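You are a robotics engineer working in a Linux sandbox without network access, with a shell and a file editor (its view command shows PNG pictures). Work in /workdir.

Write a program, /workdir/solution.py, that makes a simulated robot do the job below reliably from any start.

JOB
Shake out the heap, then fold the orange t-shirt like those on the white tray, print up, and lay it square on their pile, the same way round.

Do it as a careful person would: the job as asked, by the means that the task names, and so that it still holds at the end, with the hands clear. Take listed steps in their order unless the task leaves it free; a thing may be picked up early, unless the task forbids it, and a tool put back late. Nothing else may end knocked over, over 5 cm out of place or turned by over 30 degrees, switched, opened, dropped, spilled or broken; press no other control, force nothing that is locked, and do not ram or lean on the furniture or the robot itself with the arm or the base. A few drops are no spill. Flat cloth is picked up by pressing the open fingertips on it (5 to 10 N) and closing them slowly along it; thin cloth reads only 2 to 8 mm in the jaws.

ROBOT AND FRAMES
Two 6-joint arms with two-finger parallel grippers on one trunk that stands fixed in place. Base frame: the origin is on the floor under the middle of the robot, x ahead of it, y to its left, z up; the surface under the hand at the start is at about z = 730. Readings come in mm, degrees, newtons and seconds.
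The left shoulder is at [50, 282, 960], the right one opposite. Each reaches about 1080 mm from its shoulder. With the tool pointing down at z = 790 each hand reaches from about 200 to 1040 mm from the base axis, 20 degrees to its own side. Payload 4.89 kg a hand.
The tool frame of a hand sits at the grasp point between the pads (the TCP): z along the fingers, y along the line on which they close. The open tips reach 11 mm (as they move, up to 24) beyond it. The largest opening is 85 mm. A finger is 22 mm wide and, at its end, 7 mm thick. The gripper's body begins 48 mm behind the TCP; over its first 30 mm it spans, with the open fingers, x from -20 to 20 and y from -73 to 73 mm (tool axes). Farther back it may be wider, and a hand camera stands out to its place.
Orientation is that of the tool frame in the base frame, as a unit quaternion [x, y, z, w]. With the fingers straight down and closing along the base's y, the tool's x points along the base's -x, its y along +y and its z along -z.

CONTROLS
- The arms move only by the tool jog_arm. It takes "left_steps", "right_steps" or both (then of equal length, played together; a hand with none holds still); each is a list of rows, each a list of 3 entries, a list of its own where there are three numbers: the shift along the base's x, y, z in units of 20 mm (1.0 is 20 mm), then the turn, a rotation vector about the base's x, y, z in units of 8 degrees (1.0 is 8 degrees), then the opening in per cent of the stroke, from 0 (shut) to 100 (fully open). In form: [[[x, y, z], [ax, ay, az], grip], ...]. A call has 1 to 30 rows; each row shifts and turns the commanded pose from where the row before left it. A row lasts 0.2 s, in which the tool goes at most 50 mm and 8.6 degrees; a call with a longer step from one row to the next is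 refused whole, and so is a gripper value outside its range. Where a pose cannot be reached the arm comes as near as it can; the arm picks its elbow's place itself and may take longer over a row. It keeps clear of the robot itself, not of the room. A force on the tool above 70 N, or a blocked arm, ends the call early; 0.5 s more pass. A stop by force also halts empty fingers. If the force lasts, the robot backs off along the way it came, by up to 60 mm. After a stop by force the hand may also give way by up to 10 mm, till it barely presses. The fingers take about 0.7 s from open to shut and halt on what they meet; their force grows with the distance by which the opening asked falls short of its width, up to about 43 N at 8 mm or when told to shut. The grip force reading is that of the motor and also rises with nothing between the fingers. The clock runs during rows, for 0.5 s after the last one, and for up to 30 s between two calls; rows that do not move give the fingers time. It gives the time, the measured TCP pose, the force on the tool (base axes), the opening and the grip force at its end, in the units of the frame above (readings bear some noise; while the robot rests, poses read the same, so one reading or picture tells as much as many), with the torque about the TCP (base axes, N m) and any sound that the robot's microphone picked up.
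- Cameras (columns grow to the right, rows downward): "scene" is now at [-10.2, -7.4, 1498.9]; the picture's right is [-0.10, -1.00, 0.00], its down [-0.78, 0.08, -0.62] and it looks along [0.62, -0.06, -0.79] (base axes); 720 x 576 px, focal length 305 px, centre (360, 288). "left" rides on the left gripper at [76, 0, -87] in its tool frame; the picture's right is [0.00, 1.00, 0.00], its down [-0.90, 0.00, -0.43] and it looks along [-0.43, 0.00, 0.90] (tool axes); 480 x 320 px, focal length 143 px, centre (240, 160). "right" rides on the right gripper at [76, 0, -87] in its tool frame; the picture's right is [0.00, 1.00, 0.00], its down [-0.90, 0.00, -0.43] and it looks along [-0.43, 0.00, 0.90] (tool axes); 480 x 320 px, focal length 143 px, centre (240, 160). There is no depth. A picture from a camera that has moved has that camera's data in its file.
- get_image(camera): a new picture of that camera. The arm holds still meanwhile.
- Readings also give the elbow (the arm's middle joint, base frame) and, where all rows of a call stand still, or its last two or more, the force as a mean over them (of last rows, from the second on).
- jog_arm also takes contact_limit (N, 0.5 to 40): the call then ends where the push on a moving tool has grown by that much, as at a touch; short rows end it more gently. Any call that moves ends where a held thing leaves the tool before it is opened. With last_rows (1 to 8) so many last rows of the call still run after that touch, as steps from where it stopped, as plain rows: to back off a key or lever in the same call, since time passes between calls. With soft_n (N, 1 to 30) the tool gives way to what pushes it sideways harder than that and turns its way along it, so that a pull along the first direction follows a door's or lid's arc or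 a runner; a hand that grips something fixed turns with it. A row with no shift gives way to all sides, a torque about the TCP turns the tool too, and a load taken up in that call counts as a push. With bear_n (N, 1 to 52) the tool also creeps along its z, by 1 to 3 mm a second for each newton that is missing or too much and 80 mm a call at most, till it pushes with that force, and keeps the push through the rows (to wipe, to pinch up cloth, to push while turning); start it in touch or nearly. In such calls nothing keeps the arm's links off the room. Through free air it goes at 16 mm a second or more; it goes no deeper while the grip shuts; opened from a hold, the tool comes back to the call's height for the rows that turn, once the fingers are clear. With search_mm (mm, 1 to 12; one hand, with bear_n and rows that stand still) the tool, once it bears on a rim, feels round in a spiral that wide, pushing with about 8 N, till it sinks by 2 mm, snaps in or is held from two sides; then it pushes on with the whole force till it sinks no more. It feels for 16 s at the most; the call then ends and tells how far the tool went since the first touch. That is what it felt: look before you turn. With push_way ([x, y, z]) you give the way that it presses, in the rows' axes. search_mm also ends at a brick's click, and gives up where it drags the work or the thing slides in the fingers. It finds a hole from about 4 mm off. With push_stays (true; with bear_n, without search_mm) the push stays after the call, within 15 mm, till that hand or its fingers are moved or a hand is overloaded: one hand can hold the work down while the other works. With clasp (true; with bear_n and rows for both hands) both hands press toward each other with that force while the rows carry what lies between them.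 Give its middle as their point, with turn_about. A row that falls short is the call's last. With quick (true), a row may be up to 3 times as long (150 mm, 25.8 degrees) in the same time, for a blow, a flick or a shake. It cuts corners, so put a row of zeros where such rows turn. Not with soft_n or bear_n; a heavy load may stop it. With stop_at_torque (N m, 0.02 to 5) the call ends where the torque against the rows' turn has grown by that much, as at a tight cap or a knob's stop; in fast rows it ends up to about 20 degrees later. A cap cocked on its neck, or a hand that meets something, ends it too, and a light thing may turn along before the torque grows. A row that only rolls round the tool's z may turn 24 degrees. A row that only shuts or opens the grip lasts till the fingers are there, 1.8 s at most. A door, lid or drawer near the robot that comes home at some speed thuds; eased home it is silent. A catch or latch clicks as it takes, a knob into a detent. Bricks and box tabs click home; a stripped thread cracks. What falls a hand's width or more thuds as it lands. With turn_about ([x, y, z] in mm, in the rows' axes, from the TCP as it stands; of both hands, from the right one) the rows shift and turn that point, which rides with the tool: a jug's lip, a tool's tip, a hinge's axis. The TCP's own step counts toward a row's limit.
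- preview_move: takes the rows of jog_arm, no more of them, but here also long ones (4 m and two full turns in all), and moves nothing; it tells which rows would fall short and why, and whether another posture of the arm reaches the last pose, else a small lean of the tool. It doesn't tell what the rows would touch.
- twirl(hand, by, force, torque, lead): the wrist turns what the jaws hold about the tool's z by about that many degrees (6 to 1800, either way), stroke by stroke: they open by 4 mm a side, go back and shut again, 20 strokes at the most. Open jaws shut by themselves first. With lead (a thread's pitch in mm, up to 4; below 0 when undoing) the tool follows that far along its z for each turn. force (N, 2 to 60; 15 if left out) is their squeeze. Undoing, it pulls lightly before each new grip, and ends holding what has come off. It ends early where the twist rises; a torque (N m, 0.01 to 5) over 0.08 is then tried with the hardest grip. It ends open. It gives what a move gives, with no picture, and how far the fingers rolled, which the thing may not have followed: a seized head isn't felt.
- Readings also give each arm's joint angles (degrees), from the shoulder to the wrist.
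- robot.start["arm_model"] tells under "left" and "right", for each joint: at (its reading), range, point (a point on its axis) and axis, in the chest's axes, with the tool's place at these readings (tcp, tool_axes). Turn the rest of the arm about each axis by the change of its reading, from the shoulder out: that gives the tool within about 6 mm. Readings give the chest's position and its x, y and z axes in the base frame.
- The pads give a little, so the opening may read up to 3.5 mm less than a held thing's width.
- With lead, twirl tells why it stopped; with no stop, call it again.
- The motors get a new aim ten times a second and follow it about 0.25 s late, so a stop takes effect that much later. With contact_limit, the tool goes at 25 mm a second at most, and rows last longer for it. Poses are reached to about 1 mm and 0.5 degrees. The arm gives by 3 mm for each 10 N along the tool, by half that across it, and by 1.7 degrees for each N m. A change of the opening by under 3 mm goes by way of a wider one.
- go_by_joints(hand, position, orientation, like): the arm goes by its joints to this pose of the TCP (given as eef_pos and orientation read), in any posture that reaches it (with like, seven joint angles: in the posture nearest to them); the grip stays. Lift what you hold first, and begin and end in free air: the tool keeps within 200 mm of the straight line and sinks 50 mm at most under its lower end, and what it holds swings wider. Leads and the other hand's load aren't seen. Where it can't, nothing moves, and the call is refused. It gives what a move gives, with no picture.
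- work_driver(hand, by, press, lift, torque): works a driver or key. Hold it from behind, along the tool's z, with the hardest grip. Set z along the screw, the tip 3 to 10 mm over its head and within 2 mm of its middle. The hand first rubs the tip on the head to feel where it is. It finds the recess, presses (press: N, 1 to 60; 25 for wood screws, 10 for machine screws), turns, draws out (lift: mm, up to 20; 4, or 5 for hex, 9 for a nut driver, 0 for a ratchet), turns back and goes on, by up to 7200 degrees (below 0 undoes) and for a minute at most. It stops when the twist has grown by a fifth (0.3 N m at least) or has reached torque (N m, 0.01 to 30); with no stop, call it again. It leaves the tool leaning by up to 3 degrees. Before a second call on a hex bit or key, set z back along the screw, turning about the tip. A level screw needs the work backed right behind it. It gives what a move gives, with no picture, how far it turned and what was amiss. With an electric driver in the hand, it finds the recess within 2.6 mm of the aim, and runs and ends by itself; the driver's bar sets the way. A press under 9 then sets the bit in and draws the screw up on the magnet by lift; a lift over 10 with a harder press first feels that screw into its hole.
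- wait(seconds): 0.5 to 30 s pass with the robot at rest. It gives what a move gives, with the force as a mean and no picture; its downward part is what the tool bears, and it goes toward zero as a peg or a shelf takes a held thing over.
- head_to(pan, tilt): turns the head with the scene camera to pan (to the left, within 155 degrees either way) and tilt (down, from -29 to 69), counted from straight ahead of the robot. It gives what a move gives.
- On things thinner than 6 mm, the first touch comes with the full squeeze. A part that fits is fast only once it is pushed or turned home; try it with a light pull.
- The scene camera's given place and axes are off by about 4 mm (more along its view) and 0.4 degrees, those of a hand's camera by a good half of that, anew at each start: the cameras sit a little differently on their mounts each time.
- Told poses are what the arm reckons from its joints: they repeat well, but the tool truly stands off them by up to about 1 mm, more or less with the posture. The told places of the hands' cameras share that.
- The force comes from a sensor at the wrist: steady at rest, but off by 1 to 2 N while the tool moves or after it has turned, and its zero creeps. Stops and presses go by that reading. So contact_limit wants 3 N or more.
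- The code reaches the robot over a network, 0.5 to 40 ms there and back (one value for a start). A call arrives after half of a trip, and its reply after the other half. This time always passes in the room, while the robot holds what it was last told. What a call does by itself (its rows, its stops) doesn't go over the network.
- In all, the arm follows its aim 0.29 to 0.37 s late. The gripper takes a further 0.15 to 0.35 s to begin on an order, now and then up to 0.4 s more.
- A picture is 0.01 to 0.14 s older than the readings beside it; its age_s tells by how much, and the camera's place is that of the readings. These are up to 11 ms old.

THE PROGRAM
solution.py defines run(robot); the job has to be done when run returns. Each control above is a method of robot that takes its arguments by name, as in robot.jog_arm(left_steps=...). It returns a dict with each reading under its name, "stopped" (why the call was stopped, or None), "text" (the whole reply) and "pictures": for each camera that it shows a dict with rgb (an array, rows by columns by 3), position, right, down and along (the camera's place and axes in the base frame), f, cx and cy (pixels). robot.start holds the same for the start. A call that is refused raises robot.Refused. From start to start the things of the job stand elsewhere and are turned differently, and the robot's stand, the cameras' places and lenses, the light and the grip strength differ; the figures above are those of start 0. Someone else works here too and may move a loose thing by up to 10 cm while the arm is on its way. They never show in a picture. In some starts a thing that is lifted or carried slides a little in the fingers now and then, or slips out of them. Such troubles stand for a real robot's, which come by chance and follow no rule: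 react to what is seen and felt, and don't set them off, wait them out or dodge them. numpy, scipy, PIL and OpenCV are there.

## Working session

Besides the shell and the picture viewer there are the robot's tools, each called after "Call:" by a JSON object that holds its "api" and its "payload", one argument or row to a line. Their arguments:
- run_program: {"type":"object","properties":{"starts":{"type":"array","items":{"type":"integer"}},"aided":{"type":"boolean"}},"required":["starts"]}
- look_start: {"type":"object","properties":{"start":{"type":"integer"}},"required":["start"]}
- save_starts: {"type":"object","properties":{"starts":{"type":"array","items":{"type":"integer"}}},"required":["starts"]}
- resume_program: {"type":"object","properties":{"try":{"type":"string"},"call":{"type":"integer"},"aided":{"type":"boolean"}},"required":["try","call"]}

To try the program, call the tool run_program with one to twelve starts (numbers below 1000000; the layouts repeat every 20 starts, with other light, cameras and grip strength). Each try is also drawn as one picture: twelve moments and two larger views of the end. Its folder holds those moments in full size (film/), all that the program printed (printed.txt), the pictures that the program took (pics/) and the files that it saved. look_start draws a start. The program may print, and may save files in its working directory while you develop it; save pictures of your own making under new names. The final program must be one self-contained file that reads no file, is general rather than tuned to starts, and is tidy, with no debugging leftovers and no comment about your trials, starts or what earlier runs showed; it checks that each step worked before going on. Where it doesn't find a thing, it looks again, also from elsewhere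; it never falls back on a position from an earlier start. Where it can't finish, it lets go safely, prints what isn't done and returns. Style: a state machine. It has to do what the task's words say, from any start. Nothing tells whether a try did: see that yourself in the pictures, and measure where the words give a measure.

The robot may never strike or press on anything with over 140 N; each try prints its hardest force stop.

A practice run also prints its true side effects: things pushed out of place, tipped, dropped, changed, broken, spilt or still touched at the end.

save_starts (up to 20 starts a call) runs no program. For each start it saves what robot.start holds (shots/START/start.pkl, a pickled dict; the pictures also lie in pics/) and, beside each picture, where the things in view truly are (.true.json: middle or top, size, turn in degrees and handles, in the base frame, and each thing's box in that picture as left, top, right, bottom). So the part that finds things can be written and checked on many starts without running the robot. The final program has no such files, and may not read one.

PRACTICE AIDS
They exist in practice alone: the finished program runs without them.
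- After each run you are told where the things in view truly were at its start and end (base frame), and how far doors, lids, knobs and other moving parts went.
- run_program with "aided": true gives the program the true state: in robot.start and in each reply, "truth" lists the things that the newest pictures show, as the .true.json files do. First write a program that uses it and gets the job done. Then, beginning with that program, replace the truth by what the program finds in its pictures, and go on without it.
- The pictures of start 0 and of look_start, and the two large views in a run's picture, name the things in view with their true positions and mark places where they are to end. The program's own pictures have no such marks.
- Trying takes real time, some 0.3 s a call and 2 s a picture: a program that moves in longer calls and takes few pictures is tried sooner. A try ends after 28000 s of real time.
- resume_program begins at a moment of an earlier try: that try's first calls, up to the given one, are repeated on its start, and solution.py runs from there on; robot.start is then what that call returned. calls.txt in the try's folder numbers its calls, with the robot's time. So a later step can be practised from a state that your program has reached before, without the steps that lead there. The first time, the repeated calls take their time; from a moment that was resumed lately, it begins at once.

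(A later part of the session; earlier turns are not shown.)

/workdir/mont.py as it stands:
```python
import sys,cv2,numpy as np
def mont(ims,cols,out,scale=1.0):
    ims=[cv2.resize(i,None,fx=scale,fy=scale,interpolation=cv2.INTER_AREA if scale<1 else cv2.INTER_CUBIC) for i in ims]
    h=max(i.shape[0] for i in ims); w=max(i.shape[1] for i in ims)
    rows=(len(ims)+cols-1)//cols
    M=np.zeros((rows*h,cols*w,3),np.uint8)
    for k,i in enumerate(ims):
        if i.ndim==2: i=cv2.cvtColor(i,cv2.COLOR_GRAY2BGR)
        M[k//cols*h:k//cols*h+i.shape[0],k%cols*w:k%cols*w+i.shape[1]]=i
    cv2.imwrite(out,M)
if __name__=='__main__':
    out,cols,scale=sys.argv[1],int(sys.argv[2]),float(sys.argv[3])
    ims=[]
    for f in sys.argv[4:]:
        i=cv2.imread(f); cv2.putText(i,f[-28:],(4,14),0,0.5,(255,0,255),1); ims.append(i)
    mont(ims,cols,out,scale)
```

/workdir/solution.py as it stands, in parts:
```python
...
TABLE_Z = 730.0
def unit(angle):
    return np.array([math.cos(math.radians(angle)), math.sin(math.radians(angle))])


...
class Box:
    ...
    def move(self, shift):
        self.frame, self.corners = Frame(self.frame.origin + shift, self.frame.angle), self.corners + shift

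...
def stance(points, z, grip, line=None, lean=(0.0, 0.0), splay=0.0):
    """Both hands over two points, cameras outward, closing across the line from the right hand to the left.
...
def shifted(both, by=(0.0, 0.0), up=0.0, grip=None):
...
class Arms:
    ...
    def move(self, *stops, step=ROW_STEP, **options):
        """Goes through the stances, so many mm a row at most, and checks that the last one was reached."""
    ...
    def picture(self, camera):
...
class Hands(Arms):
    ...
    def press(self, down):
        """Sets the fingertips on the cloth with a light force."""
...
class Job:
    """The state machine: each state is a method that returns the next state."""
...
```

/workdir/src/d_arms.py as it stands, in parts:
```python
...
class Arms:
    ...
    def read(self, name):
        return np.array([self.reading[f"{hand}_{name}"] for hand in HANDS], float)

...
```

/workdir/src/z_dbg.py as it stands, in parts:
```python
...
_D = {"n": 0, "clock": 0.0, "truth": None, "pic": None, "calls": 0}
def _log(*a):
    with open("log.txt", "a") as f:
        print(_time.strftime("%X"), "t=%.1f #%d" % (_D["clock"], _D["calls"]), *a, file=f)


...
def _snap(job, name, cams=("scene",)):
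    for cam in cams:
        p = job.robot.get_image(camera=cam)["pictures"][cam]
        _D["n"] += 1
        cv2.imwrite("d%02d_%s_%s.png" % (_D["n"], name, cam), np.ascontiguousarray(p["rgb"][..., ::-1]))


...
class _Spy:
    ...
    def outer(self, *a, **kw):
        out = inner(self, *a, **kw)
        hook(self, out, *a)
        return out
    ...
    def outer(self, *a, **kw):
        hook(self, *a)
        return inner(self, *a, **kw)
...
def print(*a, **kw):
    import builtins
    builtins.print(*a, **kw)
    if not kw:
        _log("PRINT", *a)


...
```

View /workdir/v/b.png

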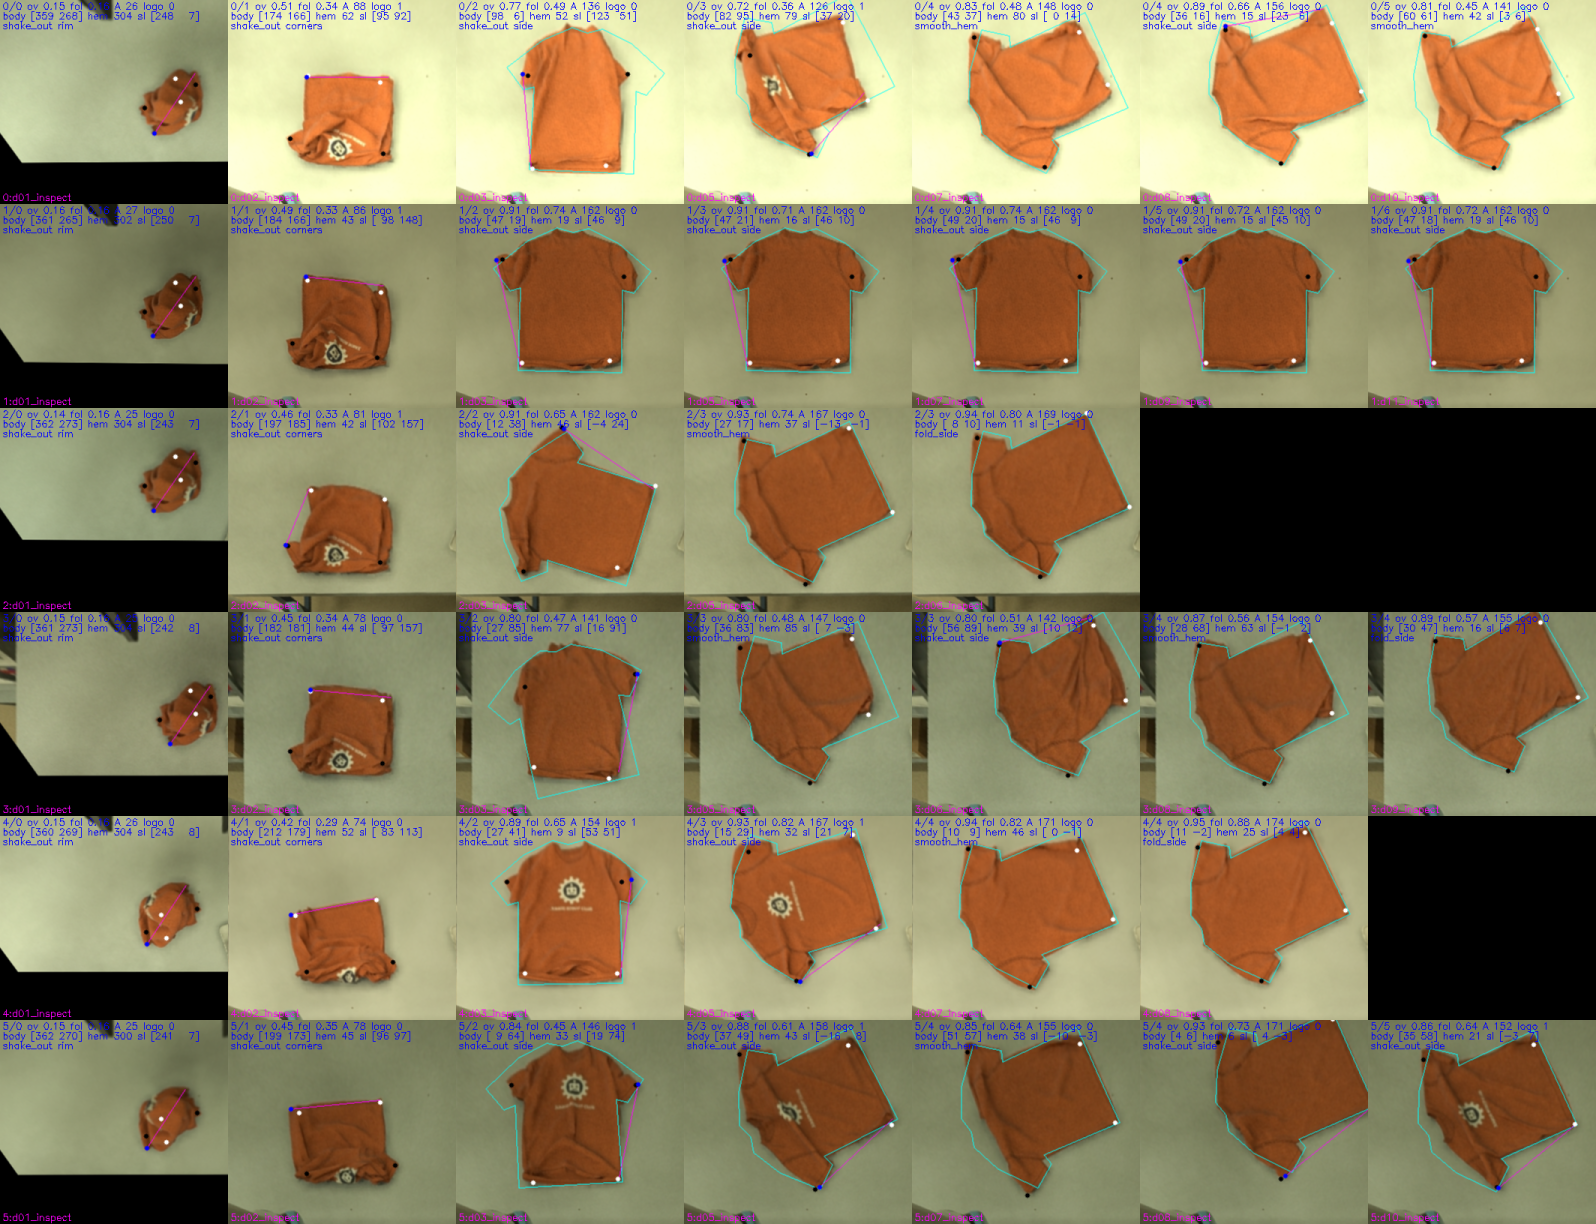

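View /workdir/v/a.png

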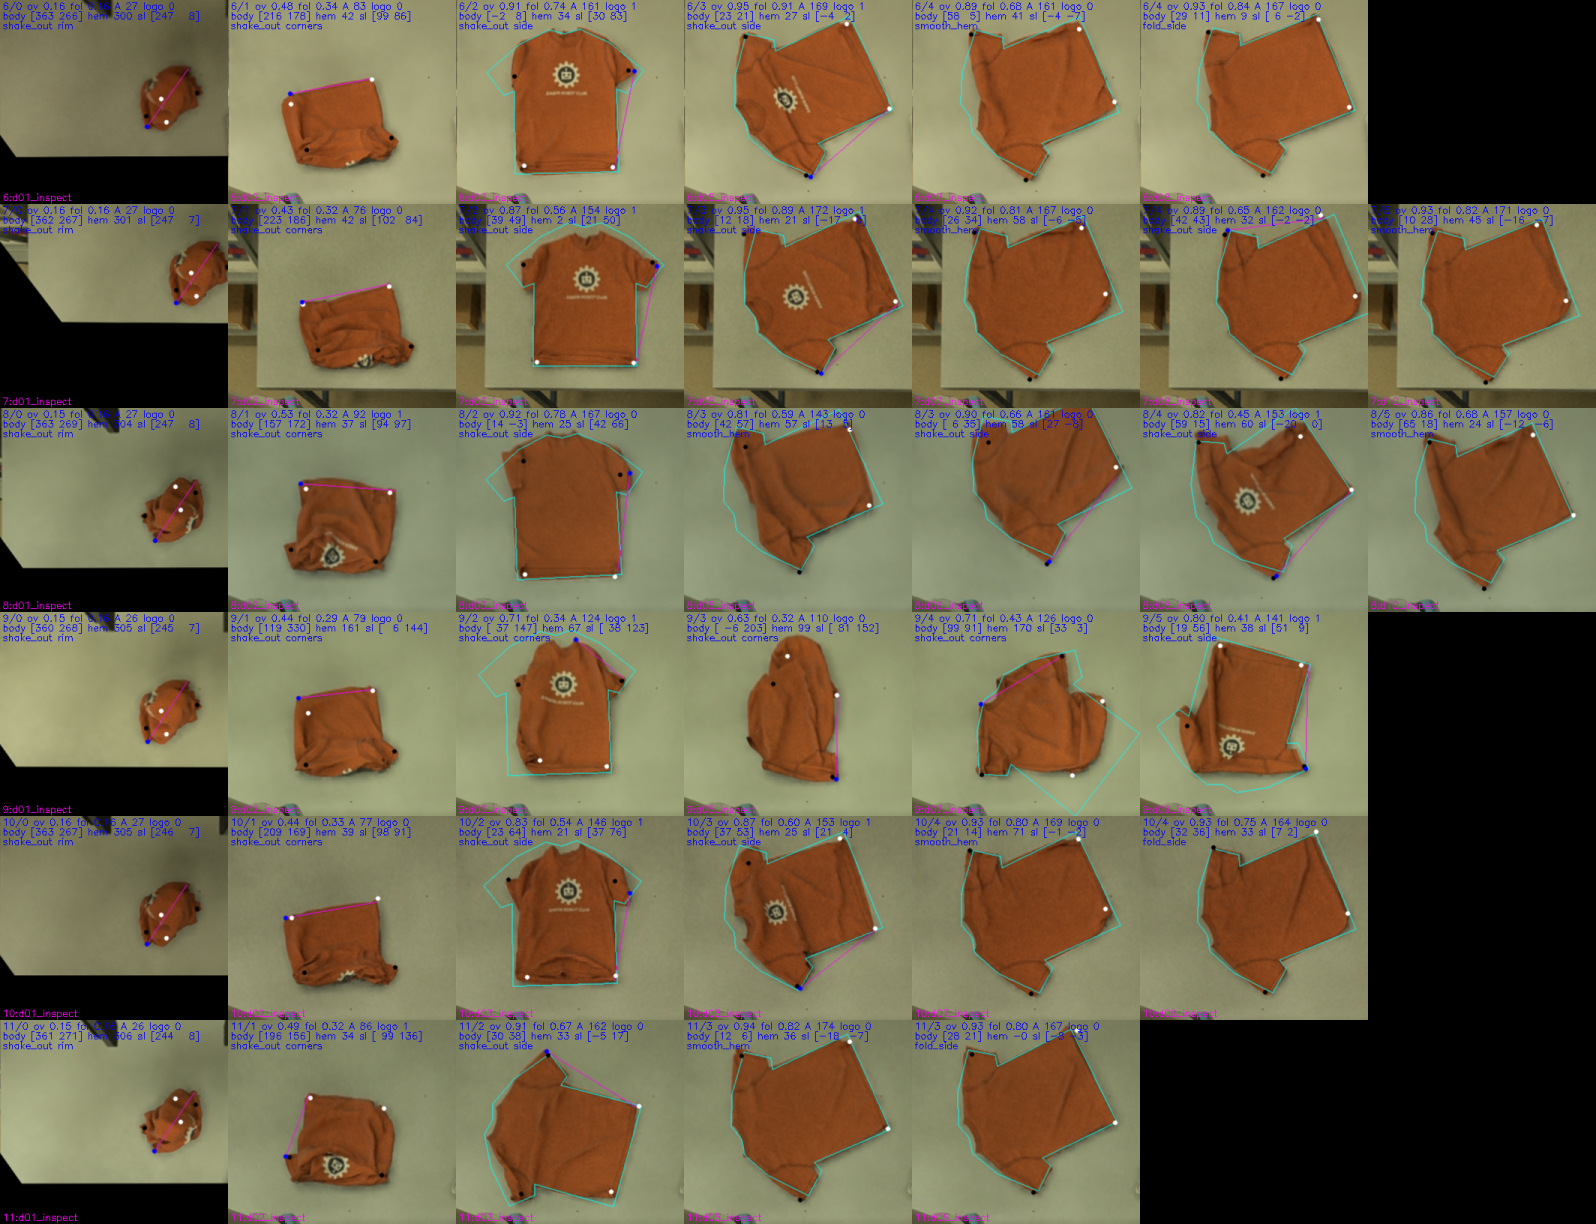

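```bash
cd /workdir; grep -n "" runs/011_start17/log.txt | sed -n '/#10[5-9]/,/#135/p' | cut -c1-330 | head -70; sed -n '105,125p' runs/011_start17/calls.txt | cut -c1-200; ls runs/011_start17
```

```text
141:05:18:24 t=179.2 #105   jog 1 {}  ([795.6, 43.8, 757.2], 13.1, [0.6, 1.3, 8.5]) ([567.8, -52.7, 756.4], 12.3, [-2.1, -1.5, 10.4]) 
142:05:18:43 t=181.9 #106   jog 10 {}  ([830.0, 6.3, 883.4], 13.1, [2.0, 0.5, 0.5]) ([545.3, -106.1, 882.9], 12.3, [-0.1, -0.3, 0.7]) 
143:05:18:43 t=181.9 #106 STATE survey
144:05:18:46 t=185.2 #107   jog 13 {}  ([519.5, 429.9, 1133.0], 85.1, [1.1, 0.1, 0.6]) ([520.4, -329.6, 1133.2], 85.1, [-0.5, 0.3, 2.3]) 
145:05:18:47 t=185.2 #108   pic scene {'own_corners': [[849.0, -8.0, 732.0], [583.0, -117.0, 732.0], [333.0, 183.0, 739.0], [797.0, 362.0, 743.0]], 'neck': [537.0, 368.0, 732.0], 'lies_open': 0.95, 'top_z': 757.0, 'centre': [620.0, 169.0, 734.0], 'corners': [[333.0, 183.0, 739.0], [577.0, -121.0, 738.0], [861.0, -6.0, 732.0], [7
146:05:18:48 t=185.2 #108 STATE inspect
147:05:18:51 t=188.3 #109   jog 11 {}  ([637.0, 145.8, 1267.6], 85.1, [0.2, -0.2, 0.0]) ([520.0, -329.7, 1132.8], 85.1, [-0.6, -0.7, 2.6]) 
148:05:18:51 t=188.3 #110   pic left {'own_corners': [[849.0, -8.0, 732.0], [583.0, -117.0, 732.0], [333.0, 183.0, 739.0], [797.0, 362.0, 743.0]], 'neck': [537.0, 368.0, 732.0], 'lies_open': 0.95, 'top_z': 757.0, 'centre': [620.0, 169.0, 734.0], 'corners': [[333.0, 183.0, 739.0], [577.0, -121.0, 738.0], [861.0, -6.0, 732.0], [78
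149:05:18:52 t=188.3 #110 INSPECT 17/4 ov 0.93 A 167 logo 0 t15 co[8,8] sl[32,21] fl[4,17] cr[14,30] h[4,4] smooth_hem  [542.3, 379.4] 290.1
150:05:18:52 t=188.3 #110 STATE smooth_hem
151:05:18:56 t=193.7 #111   jog 23 {}  ([831.4, 1.5, 874.2], 85.1, [1.9, 0.3, 0.4]) ([586.0, -94.9, 873.4], 85.1, [0.0, -0.1, 1.2]) 
152:05:18:56 t=193.7 #112   pic left {'own_corners': [[849.0, -8.0, 732.0], [583.0, -117.0, 732.0], [333.0, 183.0, 739.0], [797.0, 362.0, 743.0]], 'neck': [537.0, 368.0, 732.0], 'lies_open': 0.95, 'top_z': 757.0, 'centre': [620.0, 169.0, 734.0], 'corners': [[333.0, 183.0, 739.0], [577.0, -121.0, 738.0], [861.0, -6.0, 732.0], [78
153:05:18:57 t=193.7 #113   pic right {'own_corners': [[849.0, -8.0, 732.0], [583.0, -117.0, 732.0], [333.0, 183.0, 739.0], [797.0, 362.0, 743.0]], 'neck': [537.0, 368.0, 732.0], 'lies_open': 0.95, 'top_z': 757.0, 'centre': [620.0, 169.0, 734.0], 'corners': [[333.0, 183.0, 739.0], [577.0, -121.0, 738.0], [861.0, -6.0, 732.0], [7
154:05:18:57 t=193.7 #113 CORNERS [[853.3, -9.2], [575.4, -117.5]] [[5.6, 8.3], [-0.3, -1.3]]
155:05:18:59 t=195.8 #114   jog 3 {}  ([831.0, 10.8, 778.5], 12.7, [1.9, 0.8, 1.3]) ([589.1, -92.3, 778.9], 12.7, [0.0, -0.2, 1.2]) 
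156:05:19:06 t=196.9 #115   jog 2 {}  ([831.1, 10.8, 757.6], 12.7, [1.0, 1.1, 6.1]) ([589.1, -92.1, 756.8], 12.7, [-0.2, -0.1, 4.8]) 
157:05:19:12 t=197.8 #116   jog 1 {}  ([831.3, 10.7, 757.5], 12.7, [0.3, 1.3, 7.8]) ([589.2, -92.1, 756.5], 12.7, [-2.0, -1.1, 9.9]) 
158:05:19:33 t=200.4 #117   jog 9 {}  ([846.8, -9.8, 883.4], 12.7, [1.5, -0.1, 1.0]) ([560.5, -115.6, 883.0], 12.7, [0.0, -0.3, 0.5]) 
159:05:19:33 t=200.4 #117 STATE survey
160:05:19:49 t=202.2 #118   jog 13 {} stopped in row 7 (left hand): the force on the tool passed its limit at 101 N (the readings are from after the stop); the commanded pose is now the measured one ([753.7, 160.2, 992.1], 85.1, [-23.0, -36.6, -0.9]) ([482.9, -193.2, 1002.7], 85.1, [29.6, 34.8, -2.7]) TEXT clock: 202.2 | left_ee
161:05:19:49 t=202.2 #118 PRINT survey: a move was stopped: stopped in row 7 (left hand): the force on the tool passed its limit at 101 N (the readings are from after the stop); the commanded pose is now the measured one
162:05:19:49 t=202.2 #118 STATE recover
163:05:19:51 t=202.2 #119   pic scene {'own_corners': [[703.0, 141.0, 993.0], [472.0, -159.0, 998.0], [385.0, -103.0, 732.0], [739.0, 168.0, 749.0]], 'neck': [509.0, 122.0, 732.0], 'lies_open': 0.33, 'top_z': 1000.0, 'centre': [565.0, 34.0, 826.0], 'corners': [[372.0, -55.0, 737.0], [448.0, -172.0, 993.0], [748.0, 161.0, 747.0],
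164:05:19:51 t=202.2 #119 STATE release
165:05:20:07 t=204.1 #120   jog 2 {}  ([752.7, 153.8, 1029.0], 42.8, [-26.0, -34.6, 1.1]) ([480.6, -190.1, 1038.8], 43.1, [27.8, 35.5, 0.3]) 
166:05:20:07 t=204.1 #120 STATE survey
167:05:20:24 t=205.1 #121   jog 8 {} stopped in row 3 (left hand): the force on the tool passed its limit at 103 N (the readings are from after the stop); the commanded pose is now the measured one ([726.1, 195.7, 1045.5], 79.6, [3.3, -2.5, -0.2]) ([469.2, -226.8, 1057.6], 85.1, [2.6, -0.6, 1.7]) TEXT clock: 205.1 | left_eef_pos
168:05:20:24 t=205.1 #121 PRINT survey: a move was stopped: stopped in row 3 (left hand): the force on the tool passed its limit at 103 N (the readings are from after the stop); the commanded pose is now the measured one
169:05:20:24 t=205.1 #121 STATE recover
170:05:20:25 t=205.1 #122   pic scene {'own_corners': [[795.0, 427.0, 747.0], [714.0, 306.0, 883.0], [633.0, 152.0, 991.0], [750.0, 178.0, 742.0]], 'neck': [545.0, 79.0, 749.0], 'lies_open': 0.23, 'top_z': 998.0, 'centre': [678.0, 240.0, 793.0], 'corners': [[545.0, 79.0, 749.0], [575.0, 59.0, 792.0], [796.0, 453.0, 742.0], [772.
171:05:20:26 t=205.1 #122 STATE release
172:05:20:44 t=206.9 #123   jog 2 {}  ([726.5, 190.4, 1080.6], 42.8, [1.8, 0.5, 0.6]) ([474.5, -207.8, 1090.8], 43.1, [0.2, 0.0, 1.3]) 
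173:05:20:44 t=206.9 #123 PRINT release: an arm fell short
174:05:20:44 t=206.9 #123 STATE recover
175:05:20:45 t=206.9 #124   pic scene {'own_corners': [[803.0, 426.0, 736.0], [745.0, 331.0, 786.0], [713.0, 271.0, 813.0], [751.0, 178.0, 741.0]], 'neck': [554.0, 93.0, 752.0], 'lies_open': 0.25, 'top_z': 813.0, 'centre': [687.0, 253.0, 754.0], 'corners': [[545.0, 94.0, 749.0], [599.0, 93.0, 742.0], [802.0, 437.0, 736.0], [770.
176:05:20:45 t=206.9 #124 STATE release
177:05:20:47 t=208.1 #125   jog 2 {}  ([726.8, 190.3, 1115.2], 42.8, [1.5, 0.3, 0.0]) ([474.5, -207.6, 1126.1], 43.1, [-0.2, -0.3, 1.0]) 
178:05:20:47 t=208.1 #125 STATE survey
179:05:20:49 t=210.2 #126   jog 7 {}  ([519.7, 430.5, 1132.8], 85.1, [1.3, 0.0, 0.6]) ([520.8, -330.1, 1132.5], 85.1, [-0.3, 0.4, 3.0]) 
180:05:20:50 t=210.2 #127   pic scene {'own_corners': [[803.0, 426.0, 736.0], [745.0, 331.0, 786.0], [713.0, 271.0, 813.0], [751.0, 178.0, 741.0]], 'neck': [554.0, 93.0, 752.0], 'lies_open': 0.25, 'top_z': 813.0, 'centre': [687.0, 253.0, 754.0], 'corners': [[545.0, 94.0, 749.0], [599.0, 93.0, 742.0], [802.0, 437.0, 736.0], [770.
181:05:20:50 t=210.2 #127 STATE inspect
182:05:20:53 t=213.2 #128   jog 11 {}  ([721.3, 286.7, 1266.4], 85.1, [0.5, -0.1, -0.4]) ([519.2, -329.9, 1132.7], 85.1, [0.0, 0.1, 3.0]) 
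183:05:20:53 t=213.2 #129   pic left {'own_corners': [[803.0, 426.0, 736.0], [745.0, 331.0, 786.0], [713.0, 271.0, 813.0], [751.0, 178.0, 741.0]], 'neck': [554.0, 93.0, 752.0], 'lies_open': 0.25, 'top_z': 813.0, 'centre': [687.0, 253.0, 754.0], 'corners': [[545.0, 94.0, 749.0], [599.0, 93.0, 742.0], [802.0, 437.0, 736.0], [770.0
184:05:20:54 t=213.2 #130   preview every row is in reach
185:05:20:54 t=213.2 #130 INSPECT 17/4 ov 0.20 A 41 logo 0 t15 co[325,336] sl[290,290] fl[128,123] cr[14,32] h[10,10] shake_out rim [1045.6, 26.6] 149.6
186:05:20:54 t=213.2 #130 STATE shake_out
187:05:20:59 t=217.7 #131   jog 18 {}  ([778.4, 433.1, 923.4], 85.1, [2.0, 0.7, 0.8]) ([569.3, 111.3, 924.3], 85.1, [0.0, 0.0, 2.2]) 
188:05:21:00 t=217.7 #132   pic left {'own_corners': [[803.0, 426.0, 736.0], [745.0, 331.0, 786.0], [713.0, 271.0, 813.0], [751.0, 178.0, 741.0]], 'neck': [554.0, 93.0, 752.0], 'lies_open': 0.25, 'top_z': 813.0, 'centre': [687.0, 253.0, 754.0], 'corners': [[545.0, 94.0, 749.0], [599.0, 93.0, 742.0], [802.0, 437.0, 736.0], [770.0
189:05:21:00 t=217.7 #133   pic right {'own_corners': [[803.0, 426.0, 736.0], [745.0, 331.0, 786.0], [713.0, 271.0, 813.0], [751.0, 178.0, 741.0]], 'neck': [554.0, 93.0, 752.0], 'lies_open': 0.25, 'top_z': 813.0, 'centre': [687.0, 253.0, 754.0], 'corners': [[545.0, 94.0, 749.0], [599.0, 93.0, 742.0], [802.0, 437.0, 736.0], [770.
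190:05:21:00 t=217.7 #133 CORNERS [[791.6, 454.5], [556.3, 89.5]] [[0.4, 1.7], [-8.3, 5.3]]
191:05:21:05 t=219.9 #134   jog 4 {}  ([780.1, 434.5, 780.6], 42.0, [1.9, 0.5, 0.9]) ([560.4, 116.0, 780.5], 42.4, [-0.4, 0.1, 1.9]) 
192:05:21:14 t=221.0 #135   jog 2 {}  ([780.3, 434.6, 757.0], 42.0, [1.7, 0.6, 0.7]) ([560.4, 116.1, 757.1], 42.4, [0.1, -0.5, 2.1]) 
105 179.2 s jog_arm
106 181.9 s jog_arm
107 185.2 s jog_arm
108 185.2 s get_image
109 188.3 s jog_arm
110 188.3 s get_image
111 193.7 s jog_arm
112 193.8 s get_image
113 193.8 s get_image
114 195.8 s jog_arm
115 196.9 s jog_arm
116 197.8 s jog_arm
117 200.4 s jog_arm
118 202.2 s jog_arm
119 202.2 s get_image
120 204.1 s jog_arm
121 205.1 s jog_arm
122 205.1 s get_image
123 206.9 s jog_arm
124 206.9 s get_image
125 208.1 s jog_arm
calls.txt
d01_inspect.png
d02_inspect.png
d03_inspect.png
d04_inspect.png
d05_inspect.png
d06_inspect.png
d07_inspect.png
d08_recover_scene.png
d09_recover_scene.png
d10_recover_scene.png
d11_inspect.png
d12_inspect.png
d13_inspect.png
film
film.png
log.txt
pics
printed.txt
solution.py
```

```bash
cd /workdir; python3 - <<'E'
import cv2,numpy as np,glob
from mont import mont
d='runs/011_start17/'
ims=[]
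for f in ['d08_recover_scene.png','d09_recover_scene.png']:
    i=cv2.imread(d+f); h,w=i.shape[:2]; ims.append(cv2.resize(i[120:480,200:680],None,fx=1.7,fy=1.7,interpolation=cv2.INTER_CUBIC))
fs=sorted(glob.glob(d+'pics/*'))
print([f.split('/')[-1] for f in fs if f.endswith('png')])
mont(ims,2,'v/a.png',1)
E
ls runs/011_start17/film; cat runs/011_start17/printed.txt
```

```text
['000_left.png', '000_right.png', '000_scene.png', '002_scene.png', '004_right.png', '006_right.png', '009_left.png', '012_left.png', '013_right.png', '034_scene.png', '036_left.png', '040_left.png', '041_right.png', '060_scene.png', '062_left.png', '066_left.png', '067_right.png', '084_scene.png', '086_left.png', '089_left.png', '090_right.png', '097_scene.png', '099_left.png', '102_left.png', '103_right.png', '118_scene.png', '120_left.png', '122_left.png', '123_right.png', '130_scene.png', '132_left.png', '134_left.png', '135_right.png', '142_scene.png', '145_scene.png', '147_scene.png', '150_scene.png', '152_left.png', '155_left.png', '156_right.png', '175_scene.png', '177_left.png', '180_left.png', '181_right.png', '199_scene.png', '201_left.png']
00_0s.png
01_22s.png
02_44s.png
03_63s.png
04_88s.png
05_112s.png
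06_134s.png
07_167s.png
08_202s.png
09_210s.png
10_254s.png
11_293s.png
survey: a move was stopped: stopped in row 7 (left hand): the force on the tool passed its limit at 101 N (the readings are from after the stop); the commanded pose is now the measured one
survey: a move was stopped: stopped in row 3 (left hand): the force on the tool passed its limit at 103 N (the readings are from after the stop); the commanded pose is now the measured one
release: an arm fell short
```

View /workdir/v/a.png

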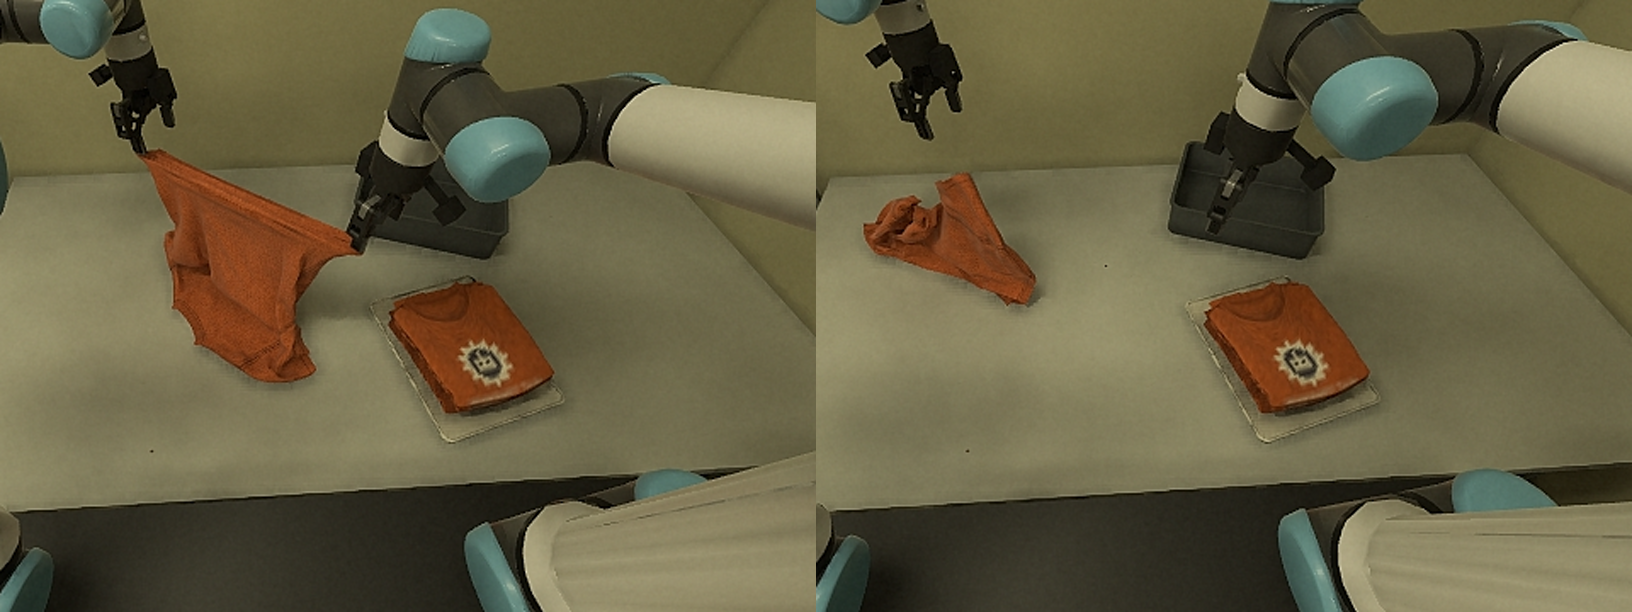

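```bash
cd /workdir; cp -r src src_v5; mkdir -p xp; cat > xp/stroke.py <<'E'


def run(robot):
    _D["id"] = 17
    try:
        job = Job(_Spy(robot)); hands = job.hands
        points, goals, line = np.array([[831, 10.8], [589.1, -92.3]]), np.array([[846.8, -9.8], [560.5, -115.6]]), 20.1
        globals()["PRESS"] = V["press"]
        way = unit(-69.9)
        down = hands.press(stance(points, TABLE_Z + 2, V["grip"], line + V.get("turn", 0), lean=-V.get("lean", 0) * way))
        _snap(job, "pressed", ("left", "right"))
        end = shifted(down, goals - points)
        hands.move(end, end, step=22.0)
        _snap(job, "drawn", ("left", "right"))
        hands.move(shifted(end, up=60), step=22.0)
        _snap(job, "lifted", ("left", "right"))
        hands.move(shifted(end, up=130), step=22.0)
        _snap(job, "high", ("left", "right", "scene"))
        hands.picture("scene")
    except Exception:
        _log(_tb.format_exc())
    _log("END")
E
cat > xp.sh <<'E'
#!/bin/sh
cd /workdir
(cat src/[a-f]_*.py src/z_dbg.py; echo "V = $2"; cat xp/$1.py) > solution.py; python3 -m py_compile solution.py
E
chmod +x xp.sh; ./xp.sh stroke 'dict(press=7.0, grip=15)'
```

```text
(no output)
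```

Call:
{"api": "resume_program", "payload": {
  "try": "011_start17",
  "call": 113,
  "aided": true
}}

```text
start 17: the program ran to its end; ended at 202 s after 16 calls; force stops 0; side effects: none; picture: runs/012_start17/film.png
truly, at the start (base frame, mm): orange club t-shirt middle [556.0, 0.0, 765.0], its own corners (two of the hem, then the upper outer ends) [[637.0, -4.0, 732.0], [561.0, -23.0, 731.0], [539.0, 98.0, 731.0], [617.0, -73.0, 733.0]], the middle of its top edge [465.0, 53.0, 731.0], 17% lying open; gray shirt tote middle [797.0, -417.0, 772.0], turned 70.0 degrees; folded orange t-shirt middle [416.0, -385.0, 786.0], turned -75.0 degrees; folded orange t-shirt middle [423.0, -386.0, 765.0], turned -74.0 degrees; folded orange t-shirt middle [427.0, -378.0, 744.0], turned -76.0 degrees; white shirt tray middle [421.0, -387.0, 735.0], turned -75.0 degrees
truly, at the end (base frame, mm): orange club t-shirt middle [648.0, 133.0, 734.0], its own corners (two of the hem, then the upper outer ends) [[886.0, -37.0, 732.0], [599.0, -154.0, 741.0], [360.0, 156.0, 739.0], [831.0, 319.0, 743.0]], the middle of its top edge [571.0, 333.0, 732.0], 93% lying open; folded orange t-shirt middle [416.0, -385.0, 786.0], turned -75.0 degrees; folded orange t-shirt middle [423.0, -386.0, 765.0], turned -74.0 degrees; folded orange t-shirt middle [427.0, -378.0, 744.0], turned -76.0 degrees; white shirt tray middle [421.0, -387.0, 735.0], turned -75.0 degrees; gray shirt tote middle [797.0, -417.0, 772.0], turned 70.0 degrees
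```

```bash
cd /workdir; cut -c1-260 runs/012_start17/log.txt; cat > sv.py <<'E'
import sys,glob,cv2
from mont import mont
ims=[]
for d in sys.argv[1:]:
    for h in ('left','right'):
        for f in sorted(glob.glob(f'runs/{d}_start*/d*_{h}.png')):
            i=cv2.imread(f)[110:270,130:350]; i=cv2.resize(i,None,fx=1.8,fy=1.8,interpolation=cv2.INTER_CUBIC)
            cv2.putText(i,d+f.split('/')[-1][3:-4],(3,14),0,0.5,(255,0,255),1); ims.append(i)
mont(ims,4,'v/a.png',1)
E
python3 sv.py 012
```

```text
05:52:54 t=195.8 #1   jog 3 {}  ([830.7, 11.0, 779.0], 12.7, [1.8, 0.5, 1.0]) ([588.8, -92.1, 779.2], 12.7, [0.0, -0.1, 1.2]) 
05:52:58 t=196.9 #2   jog 2 {}  ([830.8, 10.9, 757.6], 12.7, [1.4, 0.7, 4.8]) ([589.1, -91.9, 757.1], 12.7, [0.0, -0.1, 4.6]) 
05:53:03 t=197.8 #3   jog 1 {}  ([831.2, 10.7, 757.4], 12.7, [0.3, 1.3, 7.7]) ([589.2, -91.9, 756.7], 12.7, [-1.4, -1.1, 9.6]) 
05:53:04 t=197.8 #4   pic left {'own_corners': [[849.0, -8.0, 731.0], [583.0, -117.0, 731.0], [333.0, 183.0, 739.0], [797.0, 362.0, 743.0]], 'neck': [537.0, 368.0, 732.0], 'lies_open': 0.95, 'top_z': 757.0, 'centre': [620.0, 169.0, 734.0], 'corners': [[333.0, 
05:53:06 t=197.8 #5   pic right {'own_corners': [[849.0, -8.0, 731.0], [583.0, -117.0, 731.0], [333.0, 183.0, 739.0], [797.0, 362.0, 743.0]], 'neck': [537.0, 368.0, 732.0], 'lies_open': 0.95, 'top_z': 757.0, 'centre': [620.0, 169.0, 734.0], 'corners': [[333.0,
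05:53:14 t=199.1 #6   jog 3 {}  ([845.6, -9.1, 757.4], 12.7, [-1.6, 1.9, 8.9]) ([561.6, -113.9, 756.6], 12.7, [4.5, 2.2, 9.7]) 
05:53:15 t=199.1 #7   pic left {'own_corners': [[863.0, -27.0, 731.0], [556.0, -138.0, 732.0], [344.0, 178.0, 739.0], [813.0, 346.0, 743.0]], 'neck': [553.0, 355.0, 732.0], 'lies_open': 0.95, 'top_z': 757.0, 'centre': [631.0, 153.0, 733.0], 'corners': [[344.0,
05:53:16 t=199.1 #8   pic right {'own_corners': [[863.0, -27.0, 731.0], [556.0, -138.0, 732.0], [344.0, 178.0, 739.0], [813.0, 346.0, 743.0]], 'neck': [553.0, 355.0, 732.0], 'lies_open': 0.95, 'top_z': 757.0, 'centre': [631.0, 153.0, 733.0], 'corners': [[344.0
05:53:25 t=200.5 #9   jog 3 {}  ([848.2, -10.6, 813.2], 12.7, [1.0, 0.3, 0.7]) ([558.8, -116.4, 812.9], 12.7, [0.1, -0.2, 0.3]) 
05:53:26 t=200.5 #10   pic left {'own_corners': [[871.0, -31.0, 758.0], [560.0, -133.0, 773.0], [349.0, 173.0, 739.0], [818.0, 340.0, 743.0]], 'neck': [559.0, 350.0, 732.0], 'lies_open': 0.94, 'top_z': 790.0, 'centre': [635.0, 148.0, 739.0], 'corners': [[349.0
05:53:27 t=200.5 #11   pic right {'own_corners': [[871.0, -31.0, 758.0], [560.0, -133.0, 773.0], [349.0, 173.0, 739.0], [818.0, 340.0, 743.0]], 'neck': [559.0, 350.0, 732.0], 'lies_open': 0.94, 'top_z': 790.0, 'centre': [635.0, 148.0, 739.0], 'corners': [[349.
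05:53:34 t=202.0 #12   jog 4 {}  ([845.8, -9.6, 887.9], 12.7, [1.6, 0.4, 0.7]) ([560.7, -116.0, 886.9], 12.7, [-0.6, -0.7, 0.7]) 
05:53:35 t=202.0 #13   pic left {'own_corners': [[886.0, -37.0, 732.0], [599.0, -154.0, 741.0], [360.0, 156.0, 739.0], [831.0, 319.0, 743.0]], 'neck': [571.0, 333.0, 732.0], 'lies_open': 0.93, 'top_z': 757.0, 'centre': [648.0, 133.0, 734.0], 'corners': [[360.0
05:53:36 t=202.0 #14   pic right {'own_corners': [[886.0, -37.0, 732.0], [599.0, -154.0, 741.0], [360.0, 156.0, 739.0], [831.0, 319.0, 743.0]], 'neck': [571.0, 333.0, 732.0], 'lies_open': 0.93, 'top_z': 757.0, 'centre': [648.0, 133.0, 734.0], 'corners': [[360.
05:53:38 t=202.0 #15   pic scene {'own_corners': [[886.0, -37.0, 732.0], [599.0, -154.0, 741.0], [360.0, 156.0, 739.0], [831.0, 319.0, 743.0]], 'neck': [571.0, 333.0, 732.0], 'lies_open': 0.93, 'top_z': 757.0, 'centre': [648.0, 133.0, 734.0], 'corners': [[360.
05:53:39 t=202.0 #16   pic scene {'own_corners': [[886.0, -37.0, 732.0], [599.0, -154.0, 741.0], [360.0, 156.0, 739.0], [831.0, 319.0, 743.0]], 'neck': [571.0, 333.0, 732.0], 'lies_open': 0.93, 'top_z': 757.0, 'centre': [648.0, 133.0, 734.0], 'corners': [[360.
05:53:39 t=202.0 #16 END
```

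View /workdir/v/a.png

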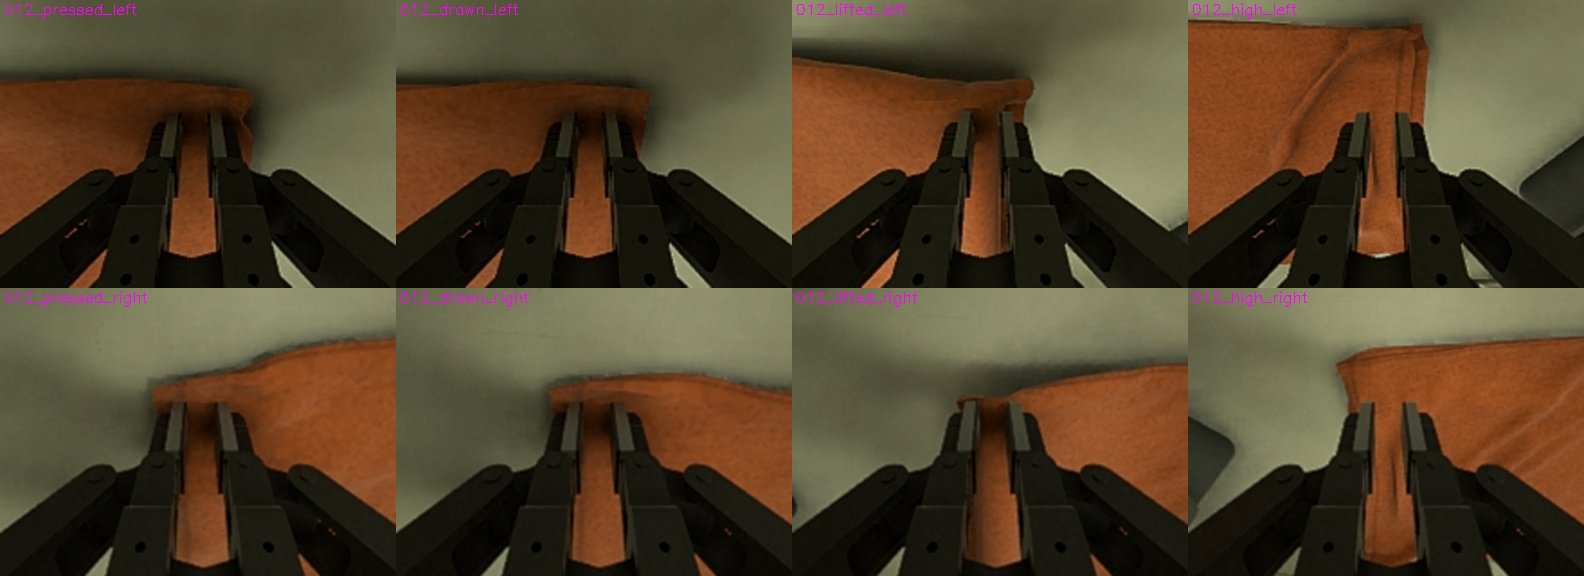

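```bash
cd /workdir; cat > xp/stroke.py <<'E'


def run(robot):
    _D["id"] = 17
    try:
        job = Job(_Spy(robot)); hands = job.hands
        points, goals, line = np.array([[831, 10.8], [589.1, -92.3]]), np.array([[846.8, -9.8], [560.5, -115.6]]), 20.1
        globals()["PRESS"] = V["press"]
        way = unit(-69.9)
        down = hands.press(stance(points, TABLE_Z + 2, V["grip"], line + V.get("turn", 0), lean=-V.get("lean", 0) * way))
        end = shifted(down, goals - points)
        hands.move(end, end, step=22.0)
        hands.picture("left"); print("drawn", _D["truth"]["own_corners"][:2], hands.read("wrist_force").tolist())
        inward = np.outer([-1, 1], unit(line))
        if V.get("back"):
            end = shifted(end, V["back"] * inward, V.get("backup", 0))
            hands.move(end, step=22.0)
        if V.get("open"):
            end = shifted(end, up=V.get("openup", 5), grip=V["open"])
            hands.move(end, end, step=22.0)
        hands.move(shifted(end, up=50), step=22.0)
        _snap(job, "lifted", ("left", "right"))
        print("lifted", _D["truth"]["own_corners"][:2], _D["truth"]["top_z"])
    except Exception:
        print(_tb.format_exc())
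    _log("END")
E
./xp.sh stroke 'dict(press=7.0, grip=15, back=12, backup=6)'
```

```text
(no output)
```

Call:
{"api": "resume_program", "payload": {
  "try": "011_start17",
  "call": 113,
  "aided": true
}}

```text
start 17: the program ran to its end; ended at 201 s after 9 calls; force stops 0; side effects: none; picture: runs/013_start17/film.png
truly, at the start (base frame, mm): orange club t-shirt middle [556.0, 0.0, 765.0], its own corners (two of the hem, then the upper outer ends) [[637.0, -4.0, 732.0], [561.0, -23.0, 731.0], [539.0, 98.0, 731.0], [617.0, -73.0, 733.0]], the middle of its top edge [465.0, 53.0, 731.0], 17% lying open; gray shirt tote middle [797.0, -417.0, 772.0], turned 70.0 degrees; folded orange t-shirt middle [416.0, -385.0, 786.0], turned -75.0 degrees; folded orange t-shirt middle [423.0, -386.0, 765.0], turned -74.0 degrees; folded orange t-shirt middle [427.0, -378.0, 744.0], turned -76.0 degrees; white shirt tray middle [421.0, -387.0, 735.0], turned -75.0 degrees
truly, at the end (base frame, mm): orange club t-shirt middle [631.0, 153.0, 734.0], its own corners (two of the hem, then the upper outer ends) [[854.0, -33.0, 732.0], [566.0, -138.0, 732.0], [344.0, 178.0, 739.0], [813.0, 345.0, 743.0]], the middle of its top edge [554.0, 355.0, 732.0], 95% lying open; folded orange t-shirt middle [416.0, -385.0, 786.0], turned -75.0 degrees; folded orange t-shirt middle [427.0, -378.0, 744.0], turned -76.0 degrees; folded orange t-shirt middle [423.0, -386.0, 765.0], turned -74.0 degrees; white shirt tray middle [421.0, -387.0, 735.0], turned -75.0 degrees; gray shirt tote middle [797.0, -417.0, 772.0], turned 70.0 degrees
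drawn [[863.0, -27.0, 731.0], [557.0, -138.0, 731.0]] [[-1.7, 2.0, 8.7], [4.3, 2.5, 8.9]]
lifted [[854.0, -33.0, 732.0], [566.0, -138.0, 732.0]] 757.0
```

```bash
cd /workdir; cat runs/013*/printed.txt; ./xp.sh stroke 'dict(press=7.0, grip=0)'
```

```text
drawn [[863.0, -27.0, 731.0], [557.0, -138.0, 731.0]] [[-1.7, 2.0, 8.7], [4.3, 2.5, 8.9]]
lifted [[854.0, -33.0, 732.0], [566.0, -138.0, 732.0]] 757.0
```

Call:
{"api": "resume_program", "payload": {
  "try": "011_start17",
  "call": 113,
  "aided": true
}}

```text
start 17: the program ran to its end; ended at 200 s after 8 calls; force stops 0; side effects: none; picture: runs/014_start17/film.png
truly, at the start (base frame, mm): orange club t-shirt middle [556.0, 0.0, 765.0], its own corners (two of the hem, then the upper outer ends) [[637.0, -4.0, 732.0], [561.0, -23.0, 731.0], [539.0, 98.0, 731.0], [617.0, -73.0, 733.0]], the middle of its top edge [465.0, 53.0, 731.0], 17% lying open; gray shirt tote middle [797.0, -417.0, 772.0], turned 70.0 degrees; folded orange t-shirt middle [416.0, -385.0, 786.0], turned -75.0 degrees; folded orange t-shirt middle [423.0, -386.0, 765.0], turned -74.0 degrees; folded orange t-shirt middle [427.0, -378.0, 744.0], turned -76.0 degrees; white shirt tray middle [421.0, -387.0, 735.0], turned -75.0 degrees
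truly, at the end (base frame, mm): orange club t-shirt middle [628.0, 152.0, 733.0], its own corners (two of the hem, then the upper outer ends) [[852.0, -33.0, 732.0], [558.0, -142.0, 732.0], [344.0, 178.0, 739.0], [815.0, 342.0, 743.0]], the middle of its top edge [554.0, 355.0, 732.0], 95% lying open; folded orange t-shirt middle [416.0, -385.0, 786.0], turned -75.0 degrees; folded orange t-shirt middle [427.0, -378.0, 744.0], turned -76.0 degrees; folded orange t-shirt middle [423.0, -386.0, 765.0], turned -74.0 degrees; white shirt tray middle [421.0, -387.0, 735.0], turned -75.0 degrees; gray shirt tote middle [797.0, -417.0, 772.0], turned 70.0 degrees
drawn [[862.0, -28.0, 731.0], [555.0, -139.0, 733.0]] [[-1.4, 2.0, 8.7], [3.8, 1.8, 7.2]]
lifted [[852.0, -33.0, 732.0], [558.0, -142.0, 732.0]] 757.0
```

```bash
cd /workdir; cat runs/014*/printed.txt; ./xp.sh stroke 'dict(press=3.5, grip=15)'
```

```text
drawn [[862.0, -28.0, 731.0], [555.0, -139.0, 733.0]] [[-1.4, 2.0, 8.7], [3.8, 1.8, 7.2]]
lifted [[852.0, -33.0, 732.0], [558.0, -142.0, 732.0]] 757.0
```

Call:
{"api": "resume_program", "payload": {
  "try": "011_start17",
  "call": 113,
  "aided": true
}}

```text
start 17: the program ran to its end; ended at 200 s after 7 calls; force stops 0; side effects: club shirt is still touched; picture: runs/015_start17/film.png
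truly, at the start (base frame, mm): orange club t-shirt middle [556.0, 0.0, 765.0], its own corners (two of the hem, then the upper outer ends) [[637.0, -4.0, 732.0], [561.0, -23.0, 731.0], [539.0, 98.0, 731.0], [617.0, -73.0, 733.0]], the middle of its top edge [465.0, 53.0, 731.0], 17% lying open; gray shirt tote middle [797.0, -417.0, 772.0], turned 70.0 degrees; folded orange t-shirt middle [416.0, -385.0, 786.0], turned -75.0 degrees; folded orange t-shirt middle [423.0, -386.0, 765.0], turned -74.0 degrees; folded orange t-shirt middle [427.0, -378.0, 744.0], turned -76.0 degrees; white shirt tray middle [421.0, -387.0, 735.0], turned -75.0 degrees
truly, at the end (base frame, mm): orange club t-shirt middle [633.0, 151.0, 738.0], its own corners (two of the hem, then the upper outer ends) [[871.0, -28.0, 750.0], [560.0, -133.0, 766.0], [346.0, 176.0, 739.0], [815.0, 343.0, 743.0]], the middle of its top edge [556.0, 353.0, 732.0], 94% lying open; folded orange t-shirt middle [416.0, -385.0, 786.0], turned -75.0 degrees; folded orange t-shirt middle [427.0, -378.0, 744.0], turned -76.0 degrees; folded orange t-shirt middle [423.0, -386.0, 765.0], turned -74.0 degrees; white shirt tray middle [421.0, -387.0, 735.0], turned -75.0 degrees; gray shirt tote middle [797.0, -417.0, 772.0], turned 70.0 degrees
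drawn [[862.0, -28.0, 731.0], [555.0, -139.0, 732.0]] [[-0.7, 1.6, 5.1], [2.8, 1.9, 5.1]]
lifted [[871.0, -28.0, 750.0], [560.0, -133.0, 766.0]] 783.0
```

```bash
cd /workdir; cat runs/015*/printed.txt
```

```text
drawn [[862.0, -28.0, 731.0], [555.0, -139.0, 732.0]] [[-0.7, 1.6, 5.1], [2.8, 1.9, 5.1]]
lifted [[871.0, -28.0, 750.0], [560.0, -133.0, 766.0]] 783.0
```

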